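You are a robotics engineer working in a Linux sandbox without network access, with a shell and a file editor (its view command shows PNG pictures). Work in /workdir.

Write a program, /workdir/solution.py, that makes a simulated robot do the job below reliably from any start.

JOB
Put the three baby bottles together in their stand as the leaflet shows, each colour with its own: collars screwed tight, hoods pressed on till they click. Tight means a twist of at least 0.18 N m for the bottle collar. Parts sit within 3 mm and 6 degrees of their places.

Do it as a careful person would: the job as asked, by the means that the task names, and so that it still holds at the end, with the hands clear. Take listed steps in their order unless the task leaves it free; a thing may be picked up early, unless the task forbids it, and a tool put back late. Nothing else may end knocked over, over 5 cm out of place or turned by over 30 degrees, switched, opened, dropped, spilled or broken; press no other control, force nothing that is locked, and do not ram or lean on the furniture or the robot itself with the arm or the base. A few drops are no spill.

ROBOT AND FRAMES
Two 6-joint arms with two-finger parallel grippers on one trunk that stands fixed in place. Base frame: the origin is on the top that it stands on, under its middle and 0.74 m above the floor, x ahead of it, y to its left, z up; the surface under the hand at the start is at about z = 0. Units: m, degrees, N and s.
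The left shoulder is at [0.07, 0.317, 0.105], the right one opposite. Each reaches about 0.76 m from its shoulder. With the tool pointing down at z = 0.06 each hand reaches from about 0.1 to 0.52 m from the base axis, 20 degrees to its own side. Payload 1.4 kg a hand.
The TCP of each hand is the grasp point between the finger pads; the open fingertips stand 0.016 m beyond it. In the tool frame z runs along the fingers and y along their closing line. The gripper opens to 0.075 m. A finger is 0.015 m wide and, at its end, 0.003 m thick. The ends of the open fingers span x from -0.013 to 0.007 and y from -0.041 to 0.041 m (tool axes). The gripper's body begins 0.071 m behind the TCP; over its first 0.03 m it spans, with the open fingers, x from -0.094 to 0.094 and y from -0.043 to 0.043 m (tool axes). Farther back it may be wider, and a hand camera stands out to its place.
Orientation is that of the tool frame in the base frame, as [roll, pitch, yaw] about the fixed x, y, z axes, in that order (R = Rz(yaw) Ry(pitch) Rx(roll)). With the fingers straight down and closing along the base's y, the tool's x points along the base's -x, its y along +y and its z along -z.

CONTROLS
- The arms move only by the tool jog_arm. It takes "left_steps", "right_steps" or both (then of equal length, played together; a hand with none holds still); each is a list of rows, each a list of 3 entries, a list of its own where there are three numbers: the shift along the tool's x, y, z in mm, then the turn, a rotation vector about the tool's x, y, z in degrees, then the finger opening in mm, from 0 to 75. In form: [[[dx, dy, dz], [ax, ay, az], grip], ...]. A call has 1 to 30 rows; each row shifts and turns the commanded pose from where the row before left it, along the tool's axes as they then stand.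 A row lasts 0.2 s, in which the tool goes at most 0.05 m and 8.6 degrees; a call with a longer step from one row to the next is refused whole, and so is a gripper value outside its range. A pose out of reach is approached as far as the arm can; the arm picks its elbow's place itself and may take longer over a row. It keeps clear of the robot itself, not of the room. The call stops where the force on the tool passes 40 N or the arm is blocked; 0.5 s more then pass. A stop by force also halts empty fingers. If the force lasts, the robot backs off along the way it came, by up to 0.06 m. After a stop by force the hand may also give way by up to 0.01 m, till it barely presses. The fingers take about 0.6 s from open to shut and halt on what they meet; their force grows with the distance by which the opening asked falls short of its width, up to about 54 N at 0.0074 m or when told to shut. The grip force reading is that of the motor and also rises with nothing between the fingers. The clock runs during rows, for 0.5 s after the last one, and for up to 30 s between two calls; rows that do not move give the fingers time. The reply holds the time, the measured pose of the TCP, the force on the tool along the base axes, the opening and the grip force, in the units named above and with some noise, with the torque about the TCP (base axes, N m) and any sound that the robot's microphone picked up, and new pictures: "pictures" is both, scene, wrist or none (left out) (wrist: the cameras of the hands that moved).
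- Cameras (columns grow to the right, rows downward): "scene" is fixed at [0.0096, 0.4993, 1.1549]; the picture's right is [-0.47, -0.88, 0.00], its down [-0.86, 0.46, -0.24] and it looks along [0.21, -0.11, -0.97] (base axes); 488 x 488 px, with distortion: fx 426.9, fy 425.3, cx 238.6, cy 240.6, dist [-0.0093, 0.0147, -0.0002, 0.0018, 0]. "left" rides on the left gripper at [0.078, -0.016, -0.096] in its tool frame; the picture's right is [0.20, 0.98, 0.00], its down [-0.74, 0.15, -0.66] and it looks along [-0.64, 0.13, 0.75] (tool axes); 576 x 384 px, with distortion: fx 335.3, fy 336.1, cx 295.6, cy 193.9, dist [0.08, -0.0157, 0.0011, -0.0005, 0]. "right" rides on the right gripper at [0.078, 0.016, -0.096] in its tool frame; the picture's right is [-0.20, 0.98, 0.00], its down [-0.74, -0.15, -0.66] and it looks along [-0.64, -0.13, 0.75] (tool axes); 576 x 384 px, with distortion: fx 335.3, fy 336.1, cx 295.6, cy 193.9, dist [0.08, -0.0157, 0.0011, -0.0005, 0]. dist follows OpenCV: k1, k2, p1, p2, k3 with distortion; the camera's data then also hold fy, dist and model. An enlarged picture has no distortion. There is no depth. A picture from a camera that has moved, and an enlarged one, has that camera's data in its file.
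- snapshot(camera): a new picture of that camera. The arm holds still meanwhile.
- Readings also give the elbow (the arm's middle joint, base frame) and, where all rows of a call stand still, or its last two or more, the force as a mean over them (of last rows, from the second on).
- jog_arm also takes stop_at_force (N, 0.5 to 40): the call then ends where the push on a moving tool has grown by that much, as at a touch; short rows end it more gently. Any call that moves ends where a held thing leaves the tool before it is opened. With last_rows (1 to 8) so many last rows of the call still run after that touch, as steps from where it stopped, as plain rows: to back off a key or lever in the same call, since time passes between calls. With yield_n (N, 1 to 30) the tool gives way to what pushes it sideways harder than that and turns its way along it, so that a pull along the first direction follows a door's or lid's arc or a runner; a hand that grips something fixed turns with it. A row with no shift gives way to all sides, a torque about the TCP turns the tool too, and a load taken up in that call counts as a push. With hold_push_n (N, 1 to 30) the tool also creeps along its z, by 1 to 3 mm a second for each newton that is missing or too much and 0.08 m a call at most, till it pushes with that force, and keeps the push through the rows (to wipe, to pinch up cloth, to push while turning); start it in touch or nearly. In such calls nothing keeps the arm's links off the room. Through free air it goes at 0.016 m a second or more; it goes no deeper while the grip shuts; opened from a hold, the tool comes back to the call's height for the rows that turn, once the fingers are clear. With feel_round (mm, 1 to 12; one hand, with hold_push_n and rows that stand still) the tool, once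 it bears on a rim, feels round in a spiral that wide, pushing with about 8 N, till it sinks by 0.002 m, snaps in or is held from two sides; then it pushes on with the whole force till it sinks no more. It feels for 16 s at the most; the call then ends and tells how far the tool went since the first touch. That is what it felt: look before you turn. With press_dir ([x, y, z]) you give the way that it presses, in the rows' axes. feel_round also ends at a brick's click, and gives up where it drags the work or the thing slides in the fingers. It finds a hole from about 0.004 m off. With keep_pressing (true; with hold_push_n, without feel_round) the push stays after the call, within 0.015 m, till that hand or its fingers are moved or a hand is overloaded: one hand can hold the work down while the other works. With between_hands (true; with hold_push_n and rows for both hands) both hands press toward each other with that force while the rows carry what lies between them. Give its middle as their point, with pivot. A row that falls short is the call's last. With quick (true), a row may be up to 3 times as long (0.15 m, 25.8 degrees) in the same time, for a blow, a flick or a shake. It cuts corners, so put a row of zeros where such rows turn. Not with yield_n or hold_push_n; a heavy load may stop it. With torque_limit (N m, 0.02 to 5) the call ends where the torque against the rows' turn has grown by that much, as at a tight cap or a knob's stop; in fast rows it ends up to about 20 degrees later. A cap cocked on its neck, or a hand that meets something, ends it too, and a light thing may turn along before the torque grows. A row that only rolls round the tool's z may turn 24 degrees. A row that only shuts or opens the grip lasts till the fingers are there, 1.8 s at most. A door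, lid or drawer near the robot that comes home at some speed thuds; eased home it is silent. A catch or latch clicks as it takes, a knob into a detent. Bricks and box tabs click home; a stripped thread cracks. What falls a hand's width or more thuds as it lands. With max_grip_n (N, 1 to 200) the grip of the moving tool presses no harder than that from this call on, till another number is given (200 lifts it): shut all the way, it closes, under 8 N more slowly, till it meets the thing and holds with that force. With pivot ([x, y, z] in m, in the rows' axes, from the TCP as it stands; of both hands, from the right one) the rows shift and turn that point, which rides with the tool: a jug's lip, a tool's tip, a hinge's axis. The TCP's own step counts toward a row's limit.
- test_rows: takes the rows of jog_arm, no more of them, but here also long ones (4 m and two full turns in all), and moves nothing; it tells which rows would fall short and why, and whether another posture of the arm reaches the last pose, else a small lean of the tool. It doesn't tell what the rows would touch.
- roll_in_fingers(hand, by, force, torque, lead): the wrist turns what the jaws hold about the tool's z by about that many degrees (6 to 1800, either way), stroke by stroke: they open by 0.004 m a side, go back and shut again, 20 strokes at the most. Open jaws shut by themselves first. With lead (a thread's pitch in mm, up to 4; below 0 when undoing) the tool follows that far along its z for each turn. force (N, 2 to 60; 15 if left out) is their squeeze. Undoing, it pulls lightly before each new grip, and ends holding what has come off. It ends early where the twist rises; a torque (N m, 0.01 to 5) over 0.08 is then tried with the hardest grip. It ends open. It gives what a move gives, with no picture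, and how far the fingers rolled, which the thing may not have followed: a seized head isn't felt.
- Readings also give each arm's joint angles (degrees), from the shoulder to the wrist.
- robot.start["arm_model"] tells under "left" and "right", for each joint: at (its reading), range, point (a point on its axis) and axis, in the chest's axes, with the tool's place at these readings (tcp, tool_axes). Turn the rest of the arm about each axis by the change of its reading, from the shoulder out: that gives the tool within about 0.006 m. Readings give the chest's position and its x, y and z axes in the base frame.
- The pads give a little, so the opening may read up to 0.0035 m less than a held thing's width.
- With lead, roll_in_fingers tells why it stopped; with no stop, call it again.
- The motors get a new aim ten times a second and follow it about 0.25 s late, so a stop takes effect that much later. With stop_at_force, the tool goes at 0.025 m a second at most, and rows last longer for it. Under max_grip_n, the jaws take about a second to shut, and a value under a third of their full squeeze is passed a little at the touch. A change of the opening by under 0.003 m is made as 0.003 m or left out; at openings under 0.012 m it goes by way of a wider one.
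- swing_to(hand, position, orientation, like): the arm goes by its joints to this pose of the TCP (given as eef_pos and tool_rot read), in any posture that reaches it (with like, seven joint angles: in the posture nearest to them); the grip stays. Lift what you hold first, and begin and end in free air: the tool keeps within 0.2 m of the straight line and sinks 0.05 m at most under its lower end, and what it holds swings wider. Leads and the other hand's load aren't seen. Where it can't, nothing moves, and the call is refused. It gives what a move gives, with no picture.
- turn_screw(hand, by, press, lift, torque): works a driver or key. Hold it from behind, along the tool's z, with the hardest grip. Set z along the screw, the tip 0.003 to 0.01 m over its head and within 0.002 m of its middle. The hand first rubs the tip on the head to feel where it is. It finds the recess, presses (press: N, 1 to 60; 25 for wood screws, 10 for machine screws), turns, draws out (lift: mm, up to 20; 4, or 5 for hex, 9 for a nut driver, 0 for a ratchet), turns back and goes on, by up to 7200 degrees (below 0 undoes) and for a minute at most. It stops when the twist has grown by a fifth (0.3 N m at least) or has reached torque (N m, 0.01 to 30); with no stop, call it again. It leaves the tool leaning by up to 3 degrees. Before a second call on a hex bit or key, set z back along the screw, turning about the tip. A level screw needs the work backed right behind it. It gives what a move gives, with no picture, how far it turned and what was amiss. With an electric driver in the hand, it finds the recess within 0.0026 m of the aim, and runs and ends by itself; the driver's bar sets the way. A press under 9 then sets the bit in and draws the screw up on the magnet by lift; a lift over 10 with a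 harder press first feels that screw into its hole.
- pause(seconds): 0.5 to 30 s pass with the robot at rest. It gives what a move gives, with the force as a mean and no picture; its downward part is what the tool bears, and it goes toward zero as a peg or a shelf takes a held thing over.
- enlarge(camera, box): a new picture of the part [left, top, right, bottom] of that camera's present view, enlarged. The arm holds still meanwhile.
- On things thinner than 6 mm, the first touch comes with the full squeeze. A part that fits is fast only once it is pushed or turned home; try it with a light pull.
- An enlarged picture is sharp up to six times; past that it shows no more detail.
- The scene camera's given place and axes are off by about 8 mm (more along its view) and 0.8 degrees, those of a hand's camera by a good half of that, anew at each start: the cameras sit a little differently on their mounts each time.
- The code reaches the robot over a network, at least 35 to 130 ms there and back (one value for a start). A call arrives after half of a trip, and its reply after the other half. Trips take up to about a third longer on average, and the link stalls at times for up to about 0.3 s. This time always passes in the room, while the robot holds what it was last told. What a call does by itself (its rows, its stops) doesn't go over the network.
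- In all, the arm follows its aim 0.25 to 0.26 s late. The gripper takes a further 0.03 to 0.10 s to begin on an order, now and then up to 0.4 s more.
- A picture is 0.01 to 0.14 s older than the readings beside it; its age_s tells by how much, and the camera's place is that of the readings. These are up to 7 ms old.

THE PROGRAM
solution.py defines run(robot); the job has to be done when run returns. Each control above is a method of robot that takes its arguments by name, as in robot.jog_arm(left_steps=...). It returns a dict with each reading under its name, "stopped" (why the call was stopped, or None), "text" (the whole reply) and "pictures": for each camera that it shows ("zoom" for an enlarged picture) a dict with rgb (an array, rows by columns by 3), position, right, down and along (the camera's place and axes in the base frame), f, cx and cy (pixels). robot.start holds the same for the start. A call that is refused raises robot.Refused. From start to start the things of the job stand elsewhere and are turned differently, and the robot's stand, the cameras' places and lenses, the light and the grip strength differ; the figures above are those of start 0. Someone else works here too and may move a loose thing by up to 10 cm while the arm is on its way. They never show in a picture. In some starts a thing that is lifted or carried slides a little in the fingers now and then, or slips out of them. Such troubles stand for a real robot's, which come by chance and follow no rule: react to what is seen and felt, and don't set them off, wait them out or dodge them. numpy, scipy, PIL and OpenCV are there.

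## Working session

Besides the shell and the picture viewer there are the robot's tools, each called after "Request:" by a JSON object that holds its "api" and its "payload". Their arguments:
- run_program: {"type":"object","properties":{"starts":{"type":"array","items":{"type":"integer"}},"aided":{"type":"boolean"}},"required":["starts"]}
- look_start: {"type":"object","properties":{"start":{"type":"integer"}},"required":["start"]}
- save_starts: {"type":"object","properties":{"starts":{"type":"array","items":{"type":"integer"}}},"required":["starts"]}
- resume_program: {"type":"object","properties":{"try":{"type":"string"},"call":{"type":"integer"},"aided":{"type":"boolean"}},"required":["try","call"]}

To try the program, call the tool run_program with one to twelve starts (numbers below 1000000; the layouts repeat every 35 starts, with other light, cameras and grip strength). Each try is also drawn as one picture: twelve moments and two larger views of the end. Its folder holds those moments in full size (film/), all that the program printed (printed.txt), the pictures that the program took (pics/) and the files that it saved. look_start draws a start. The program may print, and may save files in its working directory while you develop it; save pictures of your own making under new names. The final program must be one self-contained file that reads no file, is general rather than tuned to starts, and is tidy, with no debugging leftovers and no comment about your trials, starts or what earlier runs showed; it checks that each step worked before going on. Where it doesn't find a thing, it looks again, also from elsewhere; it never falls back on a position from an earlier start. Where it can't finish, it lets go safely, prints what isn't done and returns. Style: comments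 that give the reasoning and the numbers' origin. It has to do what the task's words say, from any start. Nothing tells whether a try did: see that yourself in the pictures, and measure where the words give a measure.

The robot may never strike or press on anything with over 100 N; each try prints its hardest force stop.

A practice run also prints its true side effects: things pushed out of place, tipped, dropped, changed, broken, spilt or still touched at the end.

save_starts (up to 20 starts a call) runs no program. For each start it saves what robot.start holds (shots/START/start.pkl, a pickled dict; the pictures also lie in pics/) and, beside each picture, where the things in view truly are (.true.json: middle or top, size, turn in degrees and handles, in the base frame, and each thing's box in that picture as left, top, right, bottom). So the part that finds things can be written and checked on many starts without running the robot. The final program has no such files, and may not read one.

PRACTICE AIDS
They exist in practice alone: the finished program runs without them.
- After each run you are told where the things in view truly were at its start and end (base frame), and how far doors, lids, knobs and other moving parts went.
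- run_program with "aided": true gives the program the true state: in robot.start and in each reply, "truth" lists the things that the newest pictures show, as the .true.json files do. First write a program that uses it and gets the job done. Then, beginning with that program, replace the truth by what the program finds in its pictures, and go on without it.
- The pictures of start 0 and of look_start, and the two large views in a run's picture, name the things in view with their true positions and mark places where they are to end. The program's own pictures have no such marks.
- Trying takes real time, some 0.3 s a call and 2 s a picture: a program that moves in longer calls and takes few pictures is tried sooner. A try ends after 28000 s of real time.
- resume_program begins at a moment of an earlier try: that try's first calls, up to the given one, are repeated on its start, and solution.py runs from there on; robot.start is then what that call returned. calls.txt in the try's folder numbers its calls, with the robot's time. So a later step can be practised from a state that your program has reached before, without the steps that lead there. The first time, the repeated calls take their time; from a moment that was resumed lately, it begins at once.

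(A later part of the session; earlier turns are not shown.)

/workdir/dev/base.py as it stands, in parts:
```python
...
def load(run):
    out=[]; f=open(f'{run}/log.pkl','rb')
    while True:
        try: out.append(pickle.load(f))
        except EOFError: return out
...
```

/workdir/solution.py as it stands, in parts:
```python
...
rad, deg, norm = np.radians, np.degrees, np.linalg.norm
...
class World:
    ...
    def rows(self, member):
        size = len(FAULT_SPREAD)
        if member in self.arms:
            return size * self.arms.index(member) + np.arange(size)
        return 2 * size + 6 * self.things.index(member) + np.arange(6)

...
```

```bash
cd /workdir; cat > dev/t_slip.py <<'EOF'
import sys,glob; sys.path.insert(0,'dev')
from lk import *
for run in sorted(sum([glob.glob(f'runs/{r}_*') for r in sys.argv[1:]],[])):
    L=[x for x in load(run) if x[1]=='jog_arm']
    out=[]
    i=0
    while i<len(L):
        n,name,k,d=L[i]; side='left' if 'left_steps' in k else 'right'; rows=k[side+'_steps']
        if k.get('max_grip_n')==12 and abs(rows[0][2]-9.5)<.01:
            j=i+1; seq=[(round(1000*d[side+'_opening'],1),round(d[side+'_gripper_force'],1))]; res='ok'
            while j<len(L):
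                n2,_,k2,d2=L[j]
                if side+'_steps' not in k2 or any(abs(r[2]-9.5)>.01 for r in k2[side+'_steps']): break
                seq.append((round(1000*d2[side+'_opening'],1),round(d2[side+'_gripper_force'],1)))
                s=d2['stopped'] or ''
                if 'left the tool' in s: res=f'SLIP at {n2} z={d2[side+"_eef_pos"][2]}'; break
                if 'passed its limit' in s and 'stop_at_force' not in k2: res='FORCE'
                j+=1
            R=Rotation.from_euler('xyz',rad(d[side+'_tool_rot'])).as_matrix()
            print(run[-13:],n,side[0],'z %.3f'%d[side+'_eef_pos'][2],'tilt %.0f'%deg(np.arccos(-R[2,2])),'jaw %.0f'%deg(np.arcsin(R[2,1])),res,seq[:5])
            i=j
        else: i+=1
EOF
python3 dev/t_slip.py 068 067 066 > v/slip.txt; grep -c . v/slip.txt; grep "SLIP\|FORCE" v/slip.txt; echo; grep " ok " v/slip.txt | shuf -n 30 --random-source=solution.py | sort
```

```text
195
066_start3003 400 l z 0.031 tilt 11 jaw -5 SLIP at 401 z=0.0307 [(9.2, 37.4), (12.2, 0.1)]
066_start3003 438 l z 0.054 tilt 32 jaw 1 SLIP at 439 z=0.0545 [(11.0, 6.0), (10.1, 4.8)]
066_start3005 367 l z 0.036 tilt 19 jaw 2 SLIP at 369 z=0.0948 [(11.2, 9.9), (11.2, 8.3), (11.5, 4.2)]
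066_start3005 387 l z 0.025 tilt 7 jaw 1 SLIP at 388 z=0.0249 [(9.7, 6.9), (9.7, 7.0)]
066_start3005 413 l z 0.024 tilt 19 jaw 0 SLIP at 415 z=0.0787 [(11.2, 7.8), (11.2, 7.5), (12.2, 0.1)]
066_start3023 421 l z 0.041 tilt 24 jaw 1 SLIP at 422 z=0.0408 [(10.0, 20.2), (10.5, 9.0)]
066_start3023 444 l z 0.038 tilt 12 jaw 6 SLIP at 445 z=0.0385 [(11.0, 9.1), (13.2, 0.1)]
066_start3023 463 l z 0.040 tilt 38 jaw -0 SLIP at 464 z=0.0405 [(16.3, 0.0), (11.2, 5.5)]
066_start3023 695 l z 0.015 tilt 3 jaw 3 SLIP at 696 z=0.0152 [(9.7, 15.2), (10.0, 6.2)]
066_start3023 752 l z 0.015 tilt 3 jaw 2 SLIP at 758 z=0.0308 [(10.0, 7.7), (9.7, 7.5), (9.7, 6.7), (9.7, 6.5), (9.7, 6.6)]
066_start3023 774 l z 0.016 tilt 2 jaw 1 SLIP at 775 z=0.0158 [(9.7, 7.3), (9.7, 7.5)]
066_start3023 794 l z 0.017 tilt 18 jaw 3 SLIP at 795 z=0.0171 [(10.0, 18.8), (12.5, 0.0)]
066_start3023 815 l z 0.035 tilt 24 jaw 1 SLIP at 816 z=0.0364 [(10.3, 13.5), (10.0, 5.4)]
066_start3032 320 l z 0.045 tilt 12 jaw -5 SLIP at 321 z=0.0452 [(9.9, 18.1), (12.5, 0.1)]
066_start3032 395 l z 0.047 tilt 27 jaw -0 SLIP at 397 z=0.104 [(12.0, 8.3), (12.0, 7.6), (10.1, 0.1)]
066_start3032 425 l z 0.026 tilt 2 jaw 1 SLIP at 427 z=0.0366 [(9.8, 7.0), (9.7, 6.2), (9.7, 6.4)]
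066_start3032 603 l z 0.017 tilt 3 jaw -2 SLIP at 604 z=0.0172 [(9.0, 13.1), (10.5, 8.9)]
066_start3032 661 l z 0.017 tilt 2 jaw -2 SLIP at 662 z=0.0172 [(8.8, 47.5), (13.2, 0.1)]
066_start3032 696 l z 0.017 tilt 8 jaw -2 SLIP at 697 z=0.0177 [(9.7, 17.7), (11.5, 0.0)]
066_start3032 736 l z 0.017 tilt 3 jaw -2 SLIP at 738 z=0.0744 [(10.2, 8.2), (9.9, 7.3), (9.7, 6.0)]
066_start3040 313 l z 0.047 tilt 26 jaw 4 SLIP at 314 z=0.0466 [(10.5, 6.1), (7.1, 42.5)]
066_start3040 343 l z 0.037 tilt 23 jaw -1 SLIP at 345 z=0.0883 [(12.6, 8.2), (12.2, 7.3), (9.9, 0.1)]
066_start3040 408 l z 0.020 tilt 36 jaw 5 SLIP at 409 z=0.0217 [(9.9, 6.0), (9.5, 6.2)]
066_start3040 429 l z 0.024 tilt 30 jaw -4 SLIP at 430 z=0.0243 [(9.9, 7.9), (9.5, 6.1)]
066_start3040 447 l z 0.024 tilt 28 jaw -5 SLIP at 448 z=0.024 [(10.5, 6.0), (10.2, 0.1)]
066_start3040 462 l z 0.024 tilt 14 jaw -4 SLIP at 468 z=0.0612 [(10.2, 9.3), (9.9, 6.6), (9.9, 6.5), (9.9, 5.9), (9.9, 5.7)]
066_start3040 561 l z 0.037 tilt 24 jaw 1 SLIP at 569 z=0.0314 [(12.2, 7.8), (10.5, 12.9), (10.5, 11.8), (10.2, 9.6), (10.2, 10.2)]
066_start3040 588 l z 0.040 tilt 23 jaw 0 SLIP at 589 z=0.0396 [(9.9, 8.0), (9.5, 7.2)]
067_start3005 315 l z 0.042 tilt 15 jaw 7 SLIP at 317 z=0.0932 [(13.0, 7.9), (12.6, 7.9), (11.9, 0.1)]
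067_start3005 357 l z 0.044 tilt 26 jaw 13 SLIP at 358 z=0.0437 [(10.1, 17.4), (11.5, 12.2)]
067_start3005 377 l z 0.015 tilt 9 jaw -9 SLIP at 378 z=0.0155 [(9.4, 15.2), (10.1, 6.1)]
067_start3005 649 l z 0.039 tilt 28 jaw -1 SLIP at 651 z=0.0939 [(10.8, 8.4), (10.8, 6.9), (9.0, 0.0)]
067_start3015 307 r z 0.048 tilt 27 jaw -2 SLIP at 308 z=0.0489 [(11.2, 7.3), (10.1, 5.6)]
067_start3015 362 r z 0.026 tilt 20 jaw -0 SLIP at 363 z=0.0263 [(9.9, 17.4), (9.9, 7.1)]
067_start3019 294 r z 0.046 tilt 35 jaw 1 SLIP at 295 z=0.0457 [(9.3, 12.4), (10.4, 9.8)]
067_start3019 356 l z 0.038 tilt 4 jaw 3 SLIP at 357 z=0.038 [(10.7, 6.5), (7.2, 43.5)]
067_start3019 400 r z 0.043 tilt 40 jaw 1 SLIP at 403 z=0.0972 [(16.5, 7.2), (15.4, 9.2), (15.4, 8.8), (7.8, 0.1)]
067_start3019 421 r z 0.051 tilt 33 jaw 7 SLIP at 422 z=0.0508 [(9.6, 14.9), (10.4, 9.3)]
067_start3019 451 r z 0.054 tilt 40 jaw 1 SLIP at 452 z=0.0546 [(10.1, 18.4), (10.7, 10.0)]
067_start3023 515 l z 0.041 tilt 24 jaw 1 SLIP at 516 z=0.0401 [(9.5, 15.8), (10.5, 8.9)]
067_start3023 555 l z 0.035 tilt 33 jaw -2 SLIP at 556 z=0.0349 [(10.7, 6.5), (10.5, 8.6)]
067_start3026 323 l z 0.044 tilt 41 jaw 2 SLIP at 324 z=0.0447 [(10.9, 19.4), (10.4, 4.7)]
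067_start3032 288 l z 0.050 tilt 27 jaw 0 SLIP at 289 z=0.0496 [(10.5, 3.3), (7.4, 42.0)]
067_start3032 308 l z 0.049 tilt 27 jaw -1 SLIP at 309 z=0.0491 [(9.2, 12.6), (10.4, 8.7)]
068_start3010 377 l z 0.049 tilt 43 jaw -3 SLIP at 378 z=0.0497 [(10.4, 18.2), (8.0, 31.3)]
068_start3010 393 l z 0.047 tilt 27 jaw -2 SLIP at 394 z=0.0471 [(10.8, 17.4), (11.8, 0.0)]
068_start3010 436 l z 0.016 tilt 17 jaw 2 SLIP at 438 z=0.0854 [(10.6, 5.6), (10.4, 4.6), (7.2, 43.0)]
068_start3011 288 r z 0.044 tilt 25 jaw 2 FORCE [(11.0, 6.9), (13.2, 0.5), (7.4, 40.7), (9.8, 6.7), (9.8, 6.2)]
068_start3019 326 r z 0.041 tilt 43 jaw -0 SLIP at 327 z=0.0404 [(10.4, 21.6), (7.2, 40.8)]
068_start3019 391 l z 0.039 tilt 34 jaw 4 SLIP at 392 z=0.0396 [(11.0, 7.9), (7.5, 42.0)]
068_start3019 412 r z 0.019 tilt 9 jaw 9 SLIP at 413 z=0.0194 [(9.0, 13.7), (9.9, 4.8)]
068_start3019 434 r z 0.019 tilt 16 jaw -0 SLIP at 436 z=0.0544 [(9.9, 9.5), (9.9, 7.7), (9.3, 6.0)]
068_start3019 455 l z 0.019 tilt 19 jaw 4 SLIP at 456 z=0.0193 [(9.3, 14.0), (10.7, 10.2)]
068_start3019 481 r z 0.040 tilt 25 jaw -2 SLIP at 482 z=0.04 [(10.7, 6.1), (11.0, 11.1)]
068_start3019 551 l z 0.038 tilt 4 jaw 2 SLIP at 553 z=0.0379 [(10.1, 8.7), (9.6, 6.2), (9.6, 6.3)]
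068_start3026 394 l z 0.020 tilt 16 jaw -0 SLIP at 396 z=0.0654 [(9.9, 7.3), (9.9, 7.2), (9.6, 5.8)]
068_start3026 413 l z 0.042 tilt 34 jaw 1 FORCE [(12.5, 8.4), (12.5, 7.7), (9.9, 3.7), (10.1, 5.6), (9.9, 5.4)]
068_start3026 433 l z 0.019 tilt 33 jaw 1 SLIP at 435 z=0.0735 [(10.1, 7.8), (9.9, 7.3), (9.6, 6.1)]
068_start3032 384 l z 0.026 tilt 9 jaw -9 SLIP at 385 z=0.0263 [(9.5, 19.0), (12.3, 0.1)]
068_start3040 311 l z 0.043 tilt 15 jaw 7 SLIP at 313 z=0.1085 [(12.2, 10.7), (11.9, 8.3), (10.2, 0.1)]
068_start3040 325 l z 0.040 tilt 31 jaw -0 SLIP at 328 z=0.0909 [(10.5, 12.4), (9.9, 9.4), (9.9, 8.7), (9.5, 8.2)]
068_start3040 380 l z 0.023 tilt 34 jaw 7 SLIP at 382 z=0.0741 [(11.6, 7.1), (11.6, 7.3), (9.2, 0.1)]
068_start3040 438 l z 0.023 tilt 14 jaw -4 SLIP at 439 z=0.0227 [(9.9, 5.8), (9.5, 5.6)]
068_start3040 462 l z 0.038 tilt 12 jaw 9 SLIP at 465 z=0.0805 [(15.0, 6.9), (13.9, 10.1), (13.9, 9.4), (8.8, 0.0)]

066_start3003 320 l z 0.058 tilt 30 jaw 2 ok [(10.3, 8.1), (10.1, 7.2), (10.1, 7.1)]
066_start3005 479 l z 0.017 tilt 7 jaw 2 ok [(19.4, 7.7), (19.4, 8.2), (11.2, 15.5)]
066_start3005 521 l z 0.044 tilt 28 jaw 3 ok [(10.8, 8.8), (10.8, 8.1), (10.4, 5.5), (10.1, 5.5), (10.1, 4.9)]
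066_start3005 548 l z 0.017 tilt 20 jaw 0 ok [(10.1, 4.9), (10.4, 5.0), (10.4, 5.3), (10.4, 5.9), (10.4, 5.1)]
066_start3005 617 l z 0.040 tilt 28 jaw -1 ok [(10.1, 7.9), (10.1, 8.2), (10.1, 7.6), (10.1, 7.4), (10.1, 7.2)]
066_start3010 363 l z 0.044 tilt 3 jaw 2 ok [(10.4, 7.1), (10.2, 6.0), (10.2, 6.6), (10.2, 6.9), (10.2, 6.3)]
066_start3023 487 l z 0.025 tilt 33 jaw -1 ok [(10.5, 7.1), (10.5, 6.5), (10.3, 6.0), (10.3, 5.6), (10.3, 5.9)]
066_start3023 576 l z 0.018 tilt 10 jaw 2 ok [(9.5, 7.9), (9.5, 7.6), (9.5, 7.6), (9.5, 7.8), (9.5, 8.1)]
066_start3023 617 l z 0.015 tilt 3 jaw 2 ok [(7.7, 31.7), (10.3, 6.0), (10.3, 5.7), (10.3, 5.2), (10.3, 5.2)]
066_start3023 637 l z 0.015 tilt 3 jaw 2 ok [(10.5, 6.3), (10.3, 5.8), (10.5, 6.7), (10.3, 6.1), (10.3, 5.4)]
066_start3023 656 l z 0.015 tilt 3 jaw 2 ok [(10.0, 4.9), (10.0, 5.3), (10.0, 5.0), (10.0, 4.9), (10.0, 4.8)]
066_start3023 677 l z 0.016 tilt 3 jaw 2 ok [(10.0, 6.7), (9.7, 6.0), (9.7, 6.3), (9.7, 5.8), (9.7, 6.3)]
066_start3032 468 l z 0.018 tilt 3 jaw -2 ok [(7.6, 28.2), (9.8, 5.1), (9.8, 5.3), (9.8, 5.2), (9.8, 5.2)]
066_start3032 489 l z 0.017 tilt 2 jaw -2 ok [(9.9, 5.4), (9.9, 4.8), (9.9, 4.8), (9.9, 4.5), (9.9, 5.0)]
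066_start3032 507 l z 0.017 tilt 3 jaw -2 ok [(10.1, 5.8), (9.9, 5.8), (9.9, 5.6), (9.9, 5.3), (9.9, 5.5)]
066_start3032 756 l z 0.020 tilt 17 jaw -2 ok [(7.1, 39.7), (9.0, 8.3), (10.2, 0.1), (10.1, 4.1), (10.1, 4.3)]
066_start3040 326 l z 0.043 tilt 14 jaw 7 ok [(12.2, 6.7), (10.5, 9.9), (10.5, 8.9), (9.9, 4.9)]
067_start3005 401 l z 0.025 tilt 25 jaw 0 ok [(7.6, 30.4), (12.6, 0.1), (10.1, 7.5), (10.1, 6.4), (10.1, 7.1)]
067_start3005 496 l z 0.039 tilt 27 jaw 4 ok [(10.8, 8.7), (10.4, 5.5), (10.4, 5.6), (10.4, 4.3), (10.4, 5.2)]
067_start3008 335 r z 0.054 tilt 28 jaw 1 ok [(10.2, 6.8), (9.9, 6.4), (9.9, 6.2), (9.9, 6.1), (9.9, 6.4)]
067_start3011 376 r z 0.046 tilt 31 jaw 3 ok [(9.8, 6.4), (9.8, 6.3), (9.8, 5.5)]
067_start3015 341 r z 0.041 tilt 27 jaw -2 ok [(10.6, 7.6), (10.6, 6.8), (10.3, 5.9)]
067_start3019 315 l z 0.048 tilt 43 jaw -10 ok [(11.0, 0.0), (10.4, 0.1), (10.4, 0.1), (10.4, 0.1)]
067_start3023 737 l z 0.032 tilt 22 jaw -1 ok [(10.5, 8.2), (10.5, 8.6), (10.3, 6.3), (10.3, 6.9), (10.3, 6.7)]
067_start3032 369 l z 0.048 tilt 27 jaw -0 ok [(11.1, 9.5), (10.9, 8.2), (10.4, 5.7), (10.4, 5.5), (10.4, 5.2)]
067_start3032 430 l z 0.043 tilt 27 jaw 0 ok [(9.7, 3.1), (9.9, 4.8), (9.9, 5.5), (9.9, 4.9), (9.9, 4.8)]
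068_start3019 342 l z 0.056 tilt 35 jaw 1 ok [(11.0, 9.5), (10.7, 7.8), (10.4, 5.5)]
068_start3026 309 l z 0.040 tilt 36 jaw 1 ok [(10.4, 7.0), (10.1, 5.8), (10.1, 5.6), (10.1, 5.0), (10.1, 5.3)]
068_start3026 340 l z 0.019 tilt 17 jaw 1 ok [(10.1, 7.6), (9.9, 6.3), (9.9, 6.6), (9.9, 5.1), (9.9, 6.1)]
068_start3040 504 l z 0.044 tilt 27 jaw 4 ok [(7.1, 41.5), (9.9, 7.7), (9.9, 6.2), (9.9, 6.1), (9.9, 6.5)]
```

```bash
cd /workdir; cmp solution.py old/solution_ctx20a.py && echo final; awk 'length>120' solution.py | wc -l; grep -n -i "open(\|pickle\|truth\|import " solution.py | head -20; ls -d runs/*_start20[789]* runs/*_start21* 2>/dev/null | tr '\n' ' '
```

```text
final
0
12:from collections import Counter, namedtuple
13:from contextlib import suppress
14:from copy import copy
16:import cv2
17:import numpy as np
18:from scipy.linalg import block_diag
19:from scipy.ndimage import map_coordinates
20:from scipy.optimize import least_squares
21:from scipy.spatial import ConvexHull
22:from scipy.spatial.transform import Rotation
302:# What separates an arm's readings from the truth, and the size to expect of each: the joints'
runs/026_start21 runs/046_start21 runs/052_start2078 runs/064_start2104 runs/064_start2113 runs/065_start2113 
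```

Request:
{"api": "run_program", "payload": {"starts": [2070,2071,2072,2073,2074,2075,2076,2077,2079,2080,2081,2095]}}

```text
start 2070: the program ran to its end; ended at 1432 s after 834 calls; force stops 0; side effects: none; picture: runs/069_start2070/film.png
truly, at the start (base frame, m): bottle stand middle [0.416, -0.289, 0.016], turned -37.0 degrees; baby bottle middle [0.395, 0.11, 0.063], turned 78.0 degrees; bottle vent middle [0.193, 0.133, 0.012], turned -157.0 degrees; bottle teat middle [0.169, -0.017, 0.019], turned 136.0 degrees; baby bottle middle [0.512, -0.02, 0.063], turned -125.0 degrees; bottle vent middle [0.545, 0.248, 0.012], turned -85.0 degrees; bottle teat middle [0.339, 0.016, 0.027], turned 35.0 degrees; baby bottle middle [0.31, 0.111, 0.063], turned 120.0 degrees; bottle vent middle [0.415, 0.202, 0.017], turned 2.0 degrees; bottle teat middle [0.428, 0.018, 0.027], turned -90.0 degrees; bottle collar middle [0.548, -0.502, 0.019], turned -1.0 degrees; teat hood middle [0.356, -0.581, 0.032], turned -167.0 degrees; bottle collar middle [0.203, -0.607, 0.019], turned 88.0 degrees; teat hood middle [0.445, -0.566, 0.032], turned 3.0 degrees; bottle collar middle [0.399, -0.655, 0.022], turned -2.0 degrees; teat hood middle [0.198, -0.445, 0.028], turned 82.0 degrees
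truly, at the end (base frame, m): bottle stand middle [0.417, -0.289, 0.016], turned -37.0 degrees; baby bottle middle [0.347, -0.236, 0.064], turned -111.0 degrees; bottle vent middle [0.416, -0.289, 0.09], turned -65.0 degrees; baby bottle middle [0.417, -0.289, 0.064], turned -2.0 degrees; baby bottle middle [0.488, -0.342, 0.064], turned -63.0 degrees; bottle collar middle [0.347, -0.236, 0.12], turned 90.0 degrees; teat hood middle [0.347, -0.236, 0.15], turned -122.0 degrees; bottle collar middle [0.417, -0.289, 0.12], turned 10.0 degrees; teat hood middle [0.417, -0.289, 0.15], turned 24.0 degrees; bottle collar middle [0.488, -0.342, 0.12], turned -142.0 degrees; teat hood middle [0.488, -0.342, 0.15], turned -147.0 degrees; wooden knob middle [0.008, 0.465, 0.028], turned -90.0 degrees; drying board middle [0.055, 0.51, 0.004], turned -90.0 degrees; yellow towel middle [0.284, 0.496, 0.015], its own corners [[0.179, 0.369, 0.001], [0.37, 0.378, 0.002], [0.381, 0.619, 0.001], [0.188, 0.613, 0.001]], 33% lying open; drying board middle [0.377, -0.565, 0.004], turned -87.0 degrees
trouble: the right arm was stopped in row 7 (right hand): the held thing left the tool; the commanded pose is now the measured one
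pink bottle placed
yellow bottle placed
green bottle placed
trouble: the left arm was stopped in row 7 (left hand): the held thing left the tool; the commanded pose is now the measured one
blue vent placed
blue vent placed
blue vent placed
beige teat placed
beige teat placed
beige teat placed
green collar placed
pink collar placed
yellow collar placed
green collar tight
pink collar tight
yellow collar tight
green hood placed
pink hood placed
yellow hood placed
green hood clicked
pink hood clicked
yellow hood clicked
green bottle done
pink bottle done
yellow bottle done

start 2071: the program ran to its end; ended at 1244 s after 744 calls; force stops 0; side effects: none; picture: runs/069_start2071/film.png
truly, at the start (base frame, m): bottle stand middle [0.356, 0.161, 0.016], turned -15.0 degrees; baby bottle middle [0.309, 0.604, 0.063], turned 172.0 degrees; bottle vent middle [0.144, 0.442, 0.016], turned -39.0 degrees; bottle teat middle [0.22, 0.522, 0.027], turned -142.0 degrees; baby bottle middle [0.43, 0.565, 0.063], turned -180.0 degrees; bottle vent middle [0.321, 0.485, 0.02], turned 79.0 degrees; bottle teat middle [0.293, 0.404, 0.027], turned -121.0 degrees; baby bottle middle [0.22, 0.626, 0.063], turned 13.0 degrees; bottle vent middle [0.442, 0.382, 0.017], turned 167.0 degrees; bottle teat middle [0.546, 0.491, 0.019], turned 38.0 degrees; bottle collar middle [0.365, -0.01, 0.022], turned -61.0 degrees; teat hood middle [0.3, -0.192, 0.032], turned -6.0 degrees; bottle collar middle [0.24, 0.031, 0.022], turned 24.0 degrees; teat hood middle [0.464, -0.182, 0.032], turned -51.0 degrees; bottle collar middle [0.501, -0.06, 0.019], turned -103.0 degrees; teat hood middle [0.175, -0.143, 0.032], turned -175.0 degrees
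truly, at the end (base frame, m): bottle stand middle [0.356, 0.16, 0.016], turned -15.0 degrees; baby bottle middle [0.272, 0.183, 0.064], turned -32.0 degrees; baby bottle middle [0.357, 0.16, 0.064], turned 96.0 degrees; baby bottle middle [0.442, 0.138, 0.064], turned -69.0 degrees; bottle collar middle [0.272, 0.183, 0.12], turned 59.0 degrees; teat hood middle [0.272, 0.183, 0.15], turned 30.0 degrees; bottle collar middle [0.357, 0.16, 0.12], turned -76.0 degrees; teat hood middle [0.357, 0.16, 0.15], turned -33.0 degrees; bottle collar middle [0.442, 0.138, 0.12], turned 148.0 degrees; teat hood middle [0.442, 0.138, 0.15], turned -120.0 degrees; drying board middle [0.315, 0.511, 0.022], turned -88.0 degrees
green bottle placed
pink bottle placed
yellow bottle placed
blue vent placed
blue vent placed
blue vent placed
beige teat placed
beige teat placed
trouble: the grip on the beige teat failed at 10 mm
beige teat placed
green collar placed
pink collar placed
yellow collar placed
green collar tight
pink collar tight
yellow collar tight
green hood placed
pink hood placed
yellow hood placed
green hood clicked
pink hood clicked
yellow hood clicked
green bottle done
pink bottle done
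yellow bottle done

start 2072: the program ran to its end; ended at 1399 s after 839 calls; force stops 0; side effects: none; picture: runs/069_start2072/film.png
truly, at the start (base frame, m): bottle stand middle [0.313, 0.235, 0.016], turned 113.0 degrees; baby bottle middle [0.334, 0.604, 0.063], turned 26.0 degrees; bottle vent middle [0.214, 0.533, 0.016], turned -19.0 degrees; bottle teat middle [0.199, 0.459, 0.023], turned 100.0 degrees; baby bottle middle [0.448, 0.737, 0.026], turned 179.0 degrees; bottle vent middle [0.41, 0.529, 0.022], turned -7.0 degrees; bottle teat middle [0.41, 0.583, 0.027], turned -93.0 degrees; baby bottle middle [0.104, 0.532, 0.055], turned 23.0 degrees; bottle vent middle [0.53, 0.525, 0.016], turned 63.0 degrees; bottle teat middle [0.321, 0.434, 0.027], turned 82.0 degrees; bottle collar middle [0.539, -0.209, 0.018], turned -167.0 degrees; teat hood middle [0.355, 0.04, 0.03], turned -149.0 degrees; bottle collar middle [0.23, 0.006, 0.022], turned 161.0 degrees; teat hood middle [0.42, -0.099, 0.032], turned 126.0 degrees; bottle collar middle [0.401, -0.216, 0.02], turned 54.0 degrees; teat hood middle [0.151, -0.08, 0.024], turned -127.0 degrees
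truly, at the end (base frame, m): bottle stand middle [0.313, 0.235, 0.016], turned 113.0 degrees; baby bottle middle [0.349, 0.155, 0.064], turned -71.0 degrees; baby bottle middle [0.314, 0.235, 0.064], turned -140.0 degrees; baby bottle middle [0.279, 0.316, 0.064], turned -44.0 degrees; bottle vent middle [0.279, 0.317, 0.09], turned 90.0 degrees; bottle collar middle [0.349, 0.155, 0.12], turned 159.0 degrees; teat hood middle [0.349, 0.155, 0.15], turned -177.0 degrees; bottle collar middle [0.314, 0.235, 0.12], turned 104.0 degrees; teat hood middle [0.314, 0.235, 0.15], turned 168.0 degrees; bottle collar middle [0.279, 0.316, 0.12], turned -142.0 degrees; teat hood middle [0.279, 0.316, 0.15], turned 14.0 degrees; drying board middle [0.376, 0.535, 0.022], turned -90.0 degrees
pink bottle placed
yellow bottle placed
green bottle placed
blue vent placed
blue vent placed
blue vent placed
trouble: the beige teat has slipped
beige teat placed
beige teat placed
beige teat placed
green collar placed
pink collar placed
trouble: the left arm was stopped in row 4 (left hand): the held thing left the tool; the commanded pose is now the measured one
yellow collar placed
green collar tight
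pink collar tight
yellow collar tight
green hood placed
pink hood placed
yellow hood placed
green hood clicked
pink hood clicked
yellow hood clicked
green bottle done
pink bottle done
yellow bottle done

start 2073: the program ran to its end; ended at 1289 s after 761 calls; force stops 0; side effects: none; picture: runs/069_start2073/film.png
truly, at the start (base frame, m): bottle stand middle [0.39, 0.202, 0.016], turned -125.0 degrees; baby bottle middle [0.397, 0.63, 0.063], turned 106.0 degrees; bottle vent middle [0.185, 0.44, 0.012], turned 27.0 degrees; bottle teat middle [0.061, 0.556, 0.019], turned -73.0 degrees; baby bottle middle [0.504, 0.619, 0.063], turned 125.0 degrees; bottle vent middle [0.347, 0.513, 0.02], turned -171.0 degrees; bottle teat middle [0.391, 0.397, 0.022], turned -168.0 degrees; baby bottle middle [0.12, 0.51, 0.026], turned 92.0 degrees; bottle vent middle [0.46, 0.525, 0.02], turned -7.0 degrees; bottle teat middle [0.471, 0.404, 0.024], turned -18.0 degrees; bottle collar middle [0.335, -0.109, 0.022], turned -13.0 degrees; teat hood middle [0.408, -0.128, 0.032], turned -174.0 degrees; bottle collar middle [0.228, -0.017, 0.022], turned -48.0 degrees; teat hood middle [0.554, -0.148, 0.03], turned -63.0 degrees; bottle collar middle [0.363, 0.012, 0.022], turned -109.0 degrees; teat hood middle [0.244, -0.131, 0.032], turned -69.0 degrees
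truly, at the end (base frame, m): bottle stand middle [0.39, 0.202, 0.016], turned -125.0 degrees; baby bottle middle [0.441, 0.274, 0.064], turned 65.0 degrees; baby bottle middle [0.391, 0.202, 0.064], turned 53.0 degrees; bottle vent middle [0.441, 0.274, 0.09], turned -10.0 degrees; baby bottle middle [0.34, 0.129, 0.064], turned -84.0 degrees; bottle vent middle [0.39, 0.202, 0.09], turned -68.0 degrees; bottle collar middle [0.441, 0.274, 0.12], turned -96.0 degrees; teat hood middle [0.441, 0.274, 0.15], turned -104.0 degrees; bottle collar middle [0.391, 0.202, 0.12], turned -122.0 degrees; teat hood middle [0.391, 0.202, 0.15], turned -33.0 degrees; bottle collar middle [0.34, 0.129, 0.12], turned -175.0 degrees; teat hood middle [0.34, 0.129, 0.15], turned -38.0 degrees; drying board middle [0.375, 0.536, 0.022], turned -90.0 degrees
green bottle placed
pink bottle placed
yellow bottle placed
blue vent placed
blue vent placed
blue vent placed
beige teat placed
trouble: the grip on the beige teat failed at 12 mm
beige teat placed
beige teat placed
green collar placed
pink collar placed
yellow collar placed
green collar tight
pink collar tight
yellow collar tight
green hood placed
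pink hood placed
yellow hood placed
green hood clicked
pink hood clicked
yellow hood clicked
green bottle done
pink bottle done
yellow bottle done

start 2074: the program ran to its end; ended at 1340 s after 774 calls; force stops 0; side effects: none; picture: runs/069_start2074/film.png
truly, at the start (base frame, m): bottle stand middle [0.418, -0.152, 0.016], turned 85.0 degrees; baby bottle middle [0.394, 0.231, 0.063], turned -40.0 degrees; bottle vent middle [0.191, 0.071, 0.017], turned 118.0 degrees; bottle teat middle [0.292, 0.31, 0.023], turned 79.0 degrees; baby bottle middle [0.499, 0.282, 0.063], turned 132.0 degrees; bottle vent middle [0.337, 0.123, 0.02], turned 58.0 degrees; bottle teat middle [0.339, 0.044, 0.024], turned -81.0 degrees; baby bottle middle [0.218, 0.377, 0.026], turned 178.0 degrees; bottle vent middle [0.48, 0.174, 0.02], turned 110.0 degrees; bottle collar middle [0.493, -0.344, 0.022], turned -134.0 degrees; teat hood middle [0.329, -0.487, 0.032], turned -169.0 degrees; bottle collar middle [0.167, -0.389, 0.014], turned -116.0 degrees; teat hood middle [0.391, -0.581, 0.029], turned -83.0 degrees; bottle collar middle [0.354, -0.367, 0.022], turned 30.0 degrees; teat hood middle [0.256, -0.36, 0.032], turned -87.0 degrees; drying board middle [0.37, 0.172, 0.022], turned -93.0 degrees
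truly, at the end (base frame, m): bottle stand middle [0.419, -0.152, 0.016], turned 84.0 degrees; baby bottle middle [0.42, -0.152, 0.064], turned 82.0 degrees; bottle vent middle [0.429, -0.064, 0.09], turned -43.0 degrees; bottle teat middle [0.429, -0.064, 0.146], turned 156.0 degrees; baby bottle middle [0.428, -0.065, 0.064], turned -13.0 degrees; bottle vent middle [0.42, -0.152, 0.09], turned 68.0 degrees; bottle collar middle [0.411, -0.239, 0.12], turned 136.0 degrees; teat hood middle [0.411, -0.239, 0.15], turned -136.0 degrees; bottle collar middle [0.42, -0.152, 0.12], turned -112.0 degrees; teat hood middle [0.42, -0.152, 0.15], turned 9.0 degrees; bottle collar middle [0.428, -0.065, 0.12], turned -96.0 degrees; teat hood middle [0.428, -0.065, 0.15], turned -118.0 degrees; drip dish middle [0.095, 0.565, 0.023], turned -90.0 degrees; wooden knob middle [0.008, 0.565, 0.028], turned -90.0 degrees; drying board middle [0.055, 0.61, 0.004], turned -90.0 degrees; drip grid middle [0.095, 0.662, 0.017], turned -90.0 degrees
green bottle placed
pink bottle placed
yellow bottle placed
blue vent placed
blue vent placed
blue vent placed
beige teat placed
beige teat placed
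trouble: the left arm does not reach
beige teat placed
green collar placed
pink collar placed
trouble: the yellow collar is no longer where it was
yellow collar placed
green collar tight
pink collar tight
yellow collar tight
green hood placed
pink hood placed
yellow hood placed
green hood clicked
pink hood clicked
yellow hood clicked
green bottle done
pink bottle done
yellow bottle done

start 2075: the program ran to its end; ended at 1265 s after 740 calls; force stops 0; side effects: none; picture: runs/069_start2075/film.png
truly, at the start (base frame, m): bottle stand middle [0.376, -0.027, 0.016], turned -121.0 degrees; baby bottle middle [0.396, 0.362, 0.063], turned -155.0 degrees; bottle vent middle [0.167, 0.317, 0.012], turned 7.0 degrees; bottle teat middle [0.214, 0.207, 0.024], turned 124.0 degrees; baby bottle middle [0.518, 0.406, 0.063], turned 53.0 degrees; bottle vent middle [0.371, 0.44, 0.012], turned 94.0 degrees; bottle teat middle [0.551, 0.327, 0.023], turned 133.0 degrees; baby bottle middle [0.298, 0.358, 0.063], turned -175.0 degrees; bottle vent middle [0.44, 0.25, 0.02], turned -91.0 degrees; bottle teat middle [0.363, 0.231, 0.027], turned 170.0 degrees; bottle collar middle [0.446, -0.249, 0.022], turned -99.0 degrees; teat hood middle [0.394, -0.441, 0.032], turned -48.0 degrees; bottle collar middle [0.274, -0.361, 0.022], turned -65.0 degrees; teat hood middle [0.531, -0.423, 0.032], turned -27.0 degrees; bottle collar middle [0.479, -0.341, 0.022], turned 113.0 degrees; teat hood middle [0.305, -0.474, 0.032], turned 64.0 degrees
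truly, at the end (base frame, m): bottle stand middle [0.377, -0.027, 0.016], turned -121.0 degrees; baby bottle middle [0.422, 0.048, 0.064], turned 156.0 degrees; bottle vent middle [0.422, 0.048, 0.09], turned 103.0 degrees; bottle teat middle [0.422, 0.048, 0.146], turned -29.0 degrees; baby bottle middle [0.377, -0.027, 0.064], turned -52.0 degrees; baby bottle middle [0.331, -0.103, 0.064], turned 77.0 degrees; bottle teat middle [0.376, -0.027, 0.146], turned 114.0 degrees; bottle collar middle [0.422, 0.048, 0.12], turned 165.0 degrees; teat hood middle [0.422, 0.048, 0.15], turned -5.0 degrees; bottle collar middle [0.377, -0.027, 0.12], turned -48.0 degrees; teat hood middle [0.377, -0.027, 0.15], turned 30.0 degrees; bottle collar middle [0.331, -0.103, 0.12], turned 64.0 degrees; drip dish middle [0.095, 0.665, 0.023], turned -90.0 degrees; wooden knob middle [0.008, 0.665, 0.028], turned -90.0 degrees; drying board middle [0.055, 0.71, 0.004], turned -90.0 degrees; drying board middle [0.368, -0.377, 0.004], turned -78.0 degrees
green bottle placed
pink bottle placed
yellow bottle placed
blue vent placed
blue vent placed
blue vent placed
beige teat placed
beige teat placed
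beige teat placed
trouble: the green collar is no longer where it was
pink collar placed
yellow collar placed
green collar placed
green collar tight
pink collar tight
yellow collar tight
green hood placed
pink hood placed
yellow hood placed
green hood clicked
pink hood clicked
yellow hood clicked
green bottle done
pink bottle done
yellow bottle done

start 2076: the program ran to its end; ended at 1235 s after 726 calls; force stops 1, the hardest at 40 N; side effects: none; picture: runs/069_start2076/film.png
truly, at the start (base frame, m): bottle stand middle [0.354, -0.032, 0.016], turned 65.0 degrees; baby bottle middle [0.317, 0.387, 0.063], turned 102.0 degrees; bottle vent middle [0.318, 0.271, 0.02], turned -27.0 degrees; bottle teat middle [0.123, 0.18, 0.019], turned -125.0 degrees; baby bottle middle [0.452, 0.334, 0.063], turned -171.0 degrees; bottle vent middle [0.375, 0.273, 0.05], turned -90.0 degrees; bottle teat middle [0.426, 0.215, 0.027], turned -175.0 degrees; baby bottle middle [0.257, 0.177, 0.063], turned 80.0 degrees; bottle vent middle [0.514, 0.257, 0.02], turned 15.0 degrees; bottle teat middle [0.551, 0.356, 0.023], turned -17.0 degrees; bottle collar middle [0.381, -0.288, 0.022], turned -19.0 degrees; teat hood middle [0.375, -0.478, 0.03], turned 2.0 degrees; bottle collar middle [0.215, -0.348, 0.022], turned -116.0 degrees; teat hood middle [0.468, -0.34, 0.032], turned -83.0 degrees; bottle collar middle [0.383, -0.374, 0.022], turned 37.0 degrees; teat hood middle [0.285, -0.445, 0.032], turned -136.0 degrees
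truly, at the end (base frame, m): bottle stand middle [0.354, -0.033, 0.016], turned 65.0 degrees; baby bottle middle [0.317, -0.111, 0.064], turned -10.0 degrees; baby bottle middle [0.355, -0.032, 0.064], turned 104.0 degrees; bottle vent middle [0.392, 0.047, 0.09], turned -154.0 degrees; bottle teat middle [0.355, -0.032, 0.146], turned 112.0 degrees; baby bottle middle [0.392, 0.047, 0.064], turned -10.0 degrees; bottle teat middle [0.393, 0.047, 0.146], turned -105.0 degrees; bottle collar middle [0.317, -0.111, 0.12], turned -82.0 degrees; teat hood middle [0.317, -0.111, 0.15], turned 97.0 degrees; bottle collar middle [0.355, -0.032, 0.12], turned 100.0 degrees; teat hood middle [0.355, -0.032, 0.15], turned -39.0 degrees; bottle collar middle [0.392, 0.047, 0.12], turned -21.0 degrees; teat hood middle [0.392, 0.047, 0.15], turned -116.0 degrees; yellow towel middle [0.284, 0.696, 0.015], its own corners [[0.179, 0.569, 0.001], [0.37, 0.578, 0.002], [0.381, 0.819, 0.001], [0.188, 0.813, 0.001]], 33% lying open; drying board middle [0.361, -0.351, 0.004], turned -79.0 degrees; drying board middle [0.375, 0.285, 0.022], turned -90.0 degrees
green bottle placed
pink bottle placed
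yellow bottle placed
blue vent placed
blue vent placed
blue vent placed
beige teat placed
beige teat placed
trouble: the beige teat has slipped
beige teat placed
green collar placed
pink collar placed
yellow collar placed
green collar tight
pink collar tight
yellow collar tight
green hood placed
pink hood placed
yellow hood placed
green hood clicked
pink hood clicked
yellow hood clicked
green bottle done
pink bottle done
yellow bottle done

start 2077: the program ran to its end; ended at 1373 s after 810 calls; force stops 0; side effects: none; picture: runs/069_start2077/film.png
truly, at the start (base frame, m): bottle stand middle [0.35, 0.293, 0.016], turned 158.0 degrees; baby bottle middle [0.34, 0.79, 0.026], turned -174.0 degrees; bottle vent middle [0.184, 0.695, 0.012], turned -19.0 degrees; bottle teat middle [0.237, 0.478, 0.027], turned -62.0 degrees; baby bottle middle [0.617, 0.709, 0.026], turned -84.0 degrees; bottle vent middle [0.486, 0.446, 0.017], turned 133.0 degrees; bottle teat middle [0.333, 0.549, 0.027], turned -100.0 degrees; baby bottle middle [0.26, 0.699, 0.063], turned -62.0 degrees; bottle vent middle [0.417, 0.709, 0.016], turned -17.0 degrees; bottle teat middle [0.544, 0.576, 0.024], turned -74.0 degrees; bottle collar middle [0.408, -0.17, 0.022], turned 95.0 degrees; teat hood middle [0.314, -0.18, 0.032], turned -91.0 degrees; bottle collar middle [0.23, 0.002, 0.022], turned -173.0 degrees; teat hood middle [0.494, -0.019, 0.032], turned -151.0 degrees; teat hood middle [0.198, -0.102, 0.028], turned 58.0 degrees; drying board middle [0.375, 0.585, 0.022], turned -90.0 degrees
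truly, at the end (base frame, m): bottle stand middle [0.351, 0.294, 0.016], turned 157.0 degrees; baby bottle middle [0.433, 0.26, 0.064], turned 78.0 degrees; bottle vent middle [0.271, 0.328, 0.09], turned 50.0 degrees; baby bottle middle [0.351, 0.294, 0.064], turned -6.0 degrees; baby bottle middle [0.271, 0.328, 0.064], turned -118.0 degrees; bottle vent middle [0.352, 0.294, 0.09], turned 25.0 degrees; bottle collar middle [0.433, 0.26, 0.12], turned 47.0 degrees; teat hood middle [0.433, 0.26, 0.15], turned -26.0 degrees; bottle collar middle [0.351, 0.294, 0.12], turned 145.0 degrees; teat hood middle [0.351, 0.294, 0.15], turned -117.0 degrees; bottle collar middle [0.271, 0.328, 0.12], turned 52.0 degrees; teat hood middle [0.271, 0.328, 0.15], turned -140.0 degrees; drying board middle [0.375, 0.585, 0.022], turned -90.0 degrees
yellow bottle placed
green bottle placed
pink bottle placed
blue vent placed
blue vent placed
blue vent placed
beige teat placed
beige teat placed
beige teat placed
green collar placed
pink collar placed
yellow collar placed
green collar tight
pink collar tight
yellow collar tight
green hood placed
pink hood placed
yellow hood placed
green hood clicked
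pink hood clicked
yellow hood clicked
green bottle done
pink bottle done
yellow bottle done

start 2079: the program ran to its end; ended at 1307 s after 739 calls; force stops 0; side effects: none; picture: runs/069_start2079/film.png
truly, at the start (base frame, m): bottle stand middle [0.4, -0.225, 0.016], turned -39.0 degrees; baby bottle middle [0.419, 0.285, 0.026], turned -4.0 degrees; bottle vent middle [0.103, 0.129, 0.012], turned -26.0 degrees; bottle teat middle [0.296, 0.008, 0.027], turned -69.0 degrees; baby bottle middle [0.514, 0.148, 0.063], turned 78.0 degrees; bottle vent middle [0.427, 0.114, 0.02], turned 151.0 degrees; baby bottle middle [0.304, 0.128, 0.063], turned -146.0 degrees; bottle vent middle [0.494, 0.227, 0.017], turned 31.0 degrees; bottle teat middle [0.483, -0.025, 0.027], turned -87.0 degrees; bottle collar middle [0.464, -0.609, 0.022], turned 30.0 degrees; teat hood middle [0.491, -0.436, 0.032], turned 118.0 degrees; bottle collar middle [0.148, -0.651, 0.014], turned -19.0 degrees; teat hood middle [0.33, -0.684, 0.028], turned -165.0 degrees; bottle collar middle [0.379, -0.515, 0.022], turned 56.0 degrees; teat hood middle [0.274, -0.567, 0.032], turned 77.0 degrees; drying board middle [0.375, 0.085, 0.022], turned -90.0 degrees
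truly, at the end (base frame, m): bottle stand middle [0.401, -0.225, 0.016], turned -39.0 degrees; baby bottle middle [0.334, -0.17, 0.064], turned -160.0 degrees; bottle teat middle [0.402, -0.225, 0.146], turned -105.0 degrees; baby bottle middle [0.401, -0.226, 0.064], turned 10.0 degrees; baby bottle middle [0.469, -0.281, 0.064], turned 133.0 degrees; bottle collar middle [0.334, -0.17, 0.12], turned -14.0 degrees; teat hood middle [0.334, -0.17, 0.15], turned 136.0 degrees; teat hood middle [0.401, -0.226, 0.15], turned -77.0 degrees; drip dish middle [0.095, 0.465, 0.023], turned -90.0 degrees; drip grid middle [0.095, 0.562, 0.017], turned -90.0 degrees; drying board middle [0.055, 0.51, 0.004], turned -90.0 degrees; yellow towel middle [0.284, 0.496, 0.015], its own corners [[0.179, 0.369, 0.001], [0.37, 0.378, 0.002], [0.381, 0.619, 0.001], [0.188, 0.613, 0.001]], 33% lying open; drying board middle [0.375, -0.544, 0.004], turned -90.0 degrees
green bottle placed
pink bottle placed
yellow bottle placed
blue vent placed
blue vent placed
blue vent placed
trouble: the beige teat is no longer where it was
beige teat placed
beige teat placed
beige teat placed
green collar placed
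pink collar placed
yellow collar placed
green collar tight
pink collar tight
yellow collar tight
green hood placed
pink hood placed
yellow hood placed
green hood clicked
pink hood clicked
yellow hood clicked
green bottle done
pink bottle done
yellow bottle done

start 2080: the program ran to its end; ended at 1277 s after 744 calls; force stops 0; side effects: none; picture: runs/069_start2080/film.png
truly, at the start (base frame, m): bottle stand middle [0.322, 0.112, 0.016], turned 165.0 degrees; baby bottle middle [0.494, 0.563, 0.063], turned -166.0 degrees; bottle vent middle [0.232, 0.633, 0.016], turned -150.0 degrees; bottle teat middle [0.18, 0.385, 0.023], turned 22.0 degrees; baby bottle middle [0.477, 0.482, 0.063], turned 156.0 degrees; bottle vent middle [0.338, 0.506, 0.02], turned -11.0 degrees; bottle teat middle [0.295, 0.384, 0.027], turned -64.0 degrees; baby bottle middle [0.097, 0.573, 0.026], turned 72.0 degrees; bottle vent middle [0.263, 0.493, 0.02], turned 40.0 degrees; bottle teat middle [0.373, 0.38, 0.027], turned -174.0 degrees; bottle collar middle [0.433, -0.059, 0.022], turned 30.0 degrees; teat hood middle [0.328, -0.244, 0.032], turned 136.0 degrees; teat hood middle [0.452, -0.176, 0.032], turned -71.0 degrees; bottle collar middle [0.318, -0.121, 0.022], turned 70.0 degrees; teat hood middle [0.154, -0.252, 0.028], turned -64.0 degrees; drying board middle [0.32, 0.491, 0.022], turned -102.0 degrees
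truly, at the end (base frame, m): bottle stand middle [0.323, 0.113, 0.016], turned 165.0 degrees; baby bottle middle [0.409, 0.09, 0.064], turned 138.0 degrees; baby bottle middle [0.324, 0.113, 0.064], turned 51.0 degrees; baby bottle middle [0.239, 0.134, 0.064], turned -37.0 degrees; bottle collar middle [0.409, 0.09, 0.12], turned -92.0 degrees; teat hood middle [0.409, 0.09, 0.15], turned -159.0 degrees; bottle collar middle [0.324, 0.113, 0.12], turned 147.0 degrees; teat hood middle [0.324, 0.113, 0.15], turned -21.0 degrees; bottle collar middle [0.239, 0.134, 0.12], turned -18.0 degrees; teat hood middle [0.239, 0.134, 0.15], turned 71.0 degrees; drying board middle [0.324, 0.485, 0.022], turned -103.0 degrees; drip dish middle [0.045, 0.865, 0.023], turned -90.0 degrees; wooden knob middle [-0.042, 0.865, 0.028], turned -90.0 degrees; drying board middle [0.311, -0.128, 0.004], turned -88.0 degrees
green bottle placed
pink bottle placed
yellow bottle placed
blue vent placed
blue vent placed
blue vent placed
beige teat placed
beige teat placed
beige teat placed
green collar placed
pink collar placed
yellow collar placed
green collar tight
pink collar tight
yellow collar tight
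green hood placed
pink hood placed
yellow hood placed
green hood clicked
pink hood clicked
yellow hood clicked
green bottle done
pink bottle done
yellow bottle done

start 2081: the program ran to its end; ended at 1373 s after 801 calls; force stops 0; side effects: none; picture: runs/069_start2081/film.png
truly, at the start (base frame, m): bottle stand middle [0.384, -0.101, 0.016], turned 13.0 degrees; baby bottle middle [0.367, 0.394, 0.063], turned -89.0 degrees; bottle vent middle [0.144, 0.419, 0.012], turned 84.0 degrees; bottle teat middle [0.277, 0.36, 0.027], turned -43.0 degrees; baby bottle middle [0.462, 0.392, 0.063], turned -30.0 degrees; bottle vent middle [0.389, 0.292, 0.02], turned 6.0 degrees; bottle teat middle [0.436, 0.164, 0.019], turned -153.0 degrees; baby bottle middle [0.156, 0.178, 0.055], turned 127.0 degrees; bottle vent middle [0.375, 0.447, 0.016], turned -134.0 degrees; bottle teat middle [0.523, 0.307, 0.027], turned 90.0 degrees; bottle collar middle [0.448, -0.289, 0.022], turned -114.0 degrees; teat hood middle [0.328, -0.475, 0.03], turned 28.0 degrees; bottle collar middle [0.299, -0.325, 0.022], turned 177.0 degrees; teat hood middle [0.475, -0.375, 0.032], turned -171.0 degrees; bottle collar middle [0.477, -0.48, 0.019], turned 54.0 degrees; teat hood middle [0.202, -0.441, 0.029], turned 23.0 degrees
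truly, at the end (base frame, m): bottle stand middle [0.384, -0.102, 0.016], turned 13.0 degrees; baby bottle middle [0.3, -0.122, 0.064], turned 168.0 degrees; bottle vent middle [0.47, -0.081, 0.09], turned 111.0 degrees; bottle teat middle [0.385, -0.102, 0.146], turned 128.0 degrees; baby bottle middle [0.385, -0.102, 0.064], turned -127.0 degrees; bottle teat middle [0.3, -0.122, 0.146], turned 156.0 degrees; baby bottle middle [0.47, -0.081, 0.064], turned 46.0 degrees; bottle vent middle [0.299, -0.122, 0.09], turned 38.0 degrees; bottle teat middle [0.47, -0.081, 0.146], turned 94.0 degrees; bottle collar middle [0.3, -0.122, 0.12], turned 178.0 degrees; teat hood middle [0.3, -0.122, 0.15], turned 153.0 degrees; bottle collar middle [0.385, -0.102, 0.12], turned 34.0 degrees; teat hood middle [0.385, -0.102, 0.15], turned -137.0 degrees; bottle collar middle [0.47, -0.081, 0.12], turned 89.0 degrees; drying board middle [0.055, 0.71, 0.004], turned -90.0 degrees; yellow towel middle [0.284, 0.696, 0.014], its own corners [[0.179, 0.568, 0.001], [0.37, 0.578, 0.002], [0.381, 0.819, 0.001], [0.188, 0.813, 0.001]], 33% lying open
green bottle placed
pink bottle placed
yellow bottle placed
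blue vent placed
blue vent placed
blue vent placed
trouble: the left arm was stopped in row 4 (left hand): the held thing left the tool; the commanded pose is now the measured one
beige teat placed
beige teat placed
trouble: the left arm was stopped in row 21 (left hand): the held thing left the tool; the commanded pose is now the measured one
beige teat placed
green collar placed
pink collar placed
trouble: the grip on the yellow collar failed at 0 mm
yellow collar placed
green collar tight
pink collar tight
yellow collar tight
green hood placed
pink hood placed
yellow hood placed
green hood clicked
pink hood clicked
yellow hood clicked
green bottle done
pink bottle done
yellow bottle done

start 2095: the program ran to its end; ended at 1509 s after 826 calls; force stops 0; side effects: none; picture: runs/069_start2095/film.png
truly, at the start (base frame, m): bottle stand middle [0.425, 0.161, 0.016], turned 54.0 degrees; baby bottle middle [0.401, 0.582, 0.063], turned 147.0 degrees; bottle vent middle [0.225, 0.418, 0.016], turned -77.0 degrees; bottle teat middle [0.079, 0.451, 0.019], turned 138.0 degrees; baby bottle middle [0.527, 0.578, 0.063], turned 23.0 degrees; bottle vent middle [0.317, 0.441, 0.02], turned 148.0 degrees; bottle teat middle [0.423, 0.371, 0.027], turned -95.0 degrees; baby bottle middle [0.259, 0.687, 0.026], turned 6.0 degrees; bottle vent middle [0.424, 0.5, 0.02], turned 162.0 degrees; bottle teat middle [0.512, 0.354, 0.024], turned 147.0 degrees; bottle collar middle [0.547, -0.094, 0.02], turned -153.0 degrees; teat hood middle [0.365, -0.062, 0.032], turned -158.0 degrees; bottle collar middle [0.268, -0.153, 0.022], turned -19.0 degrees; teat hood middle [0.438, -0.28, 0.029], turned 169.0 degrees; bottle collar middle [0.446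, -0.118, 0.022], turned 120.0 degrees; drying board middle [0.379, -0.146, 0.004], turned -92.0 degrees
truly, at the end (base frame, m): bottle stand middle [0.426, 0.16, 0.016], turned 54.0 degrees; baby bottle middle [0.374, 0.089, 0.064], turned -6.0 degrees; baby bottle middle [0.426, 0.161, 0.064], turned -41.0 degrees; baby bottle middle [0.478, 0.231, 0.064], turned -136.0 degrees; bottle collar middle [0.374, 0.089, 0.12], turned 138.0 degrees; teat hood middle [0.374, 0.089, 0.15], turned -142.0 degrees; bottle collar middle [0.426, 0.161, 0.12], turned -73.0 degrees; teat hood middle [0.426, 0.161, 0.15], turned -78.0 degrees; bottle collar middle [0.478, 0.231, 0.12], turned 54.0 degrees; teat hood middle [0.478, 0.231, 0.15], turned -152.0 degrees; drying board middle [0.375, 0.485, 0.022], turned -90.0 degrees; drip dish middle [0.095, 0.865, 0.023], turned -90.0 degrees; wooden knob middle [0.008, 0.865, 0.028], turned -90.0 degrees
green bottle placed
pink bottle placed
yellow bottle placed
blue vent placed
blue vent placed
blue vent placed
trouble: the left arm was stopped in row 2 (left hand): the held thing left the tool; the commanded pose is now the measured one
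beige teat placed
beige teat placed
trouble: the left arm was stopped in row 5 (left hand): the held thing left the tool; the commanded pose is now the measured one
beige teat placed
green collar placed
pink collar placed
yellow collar placed
green collar tight
pink collar tight
yellow collar tight
green hood placed
pink hood placed
yellow hood placed
green hood clicked
pink hood clicked
yellow hood clicked
green bottle done
pink bottle done
yellow bottle done
```

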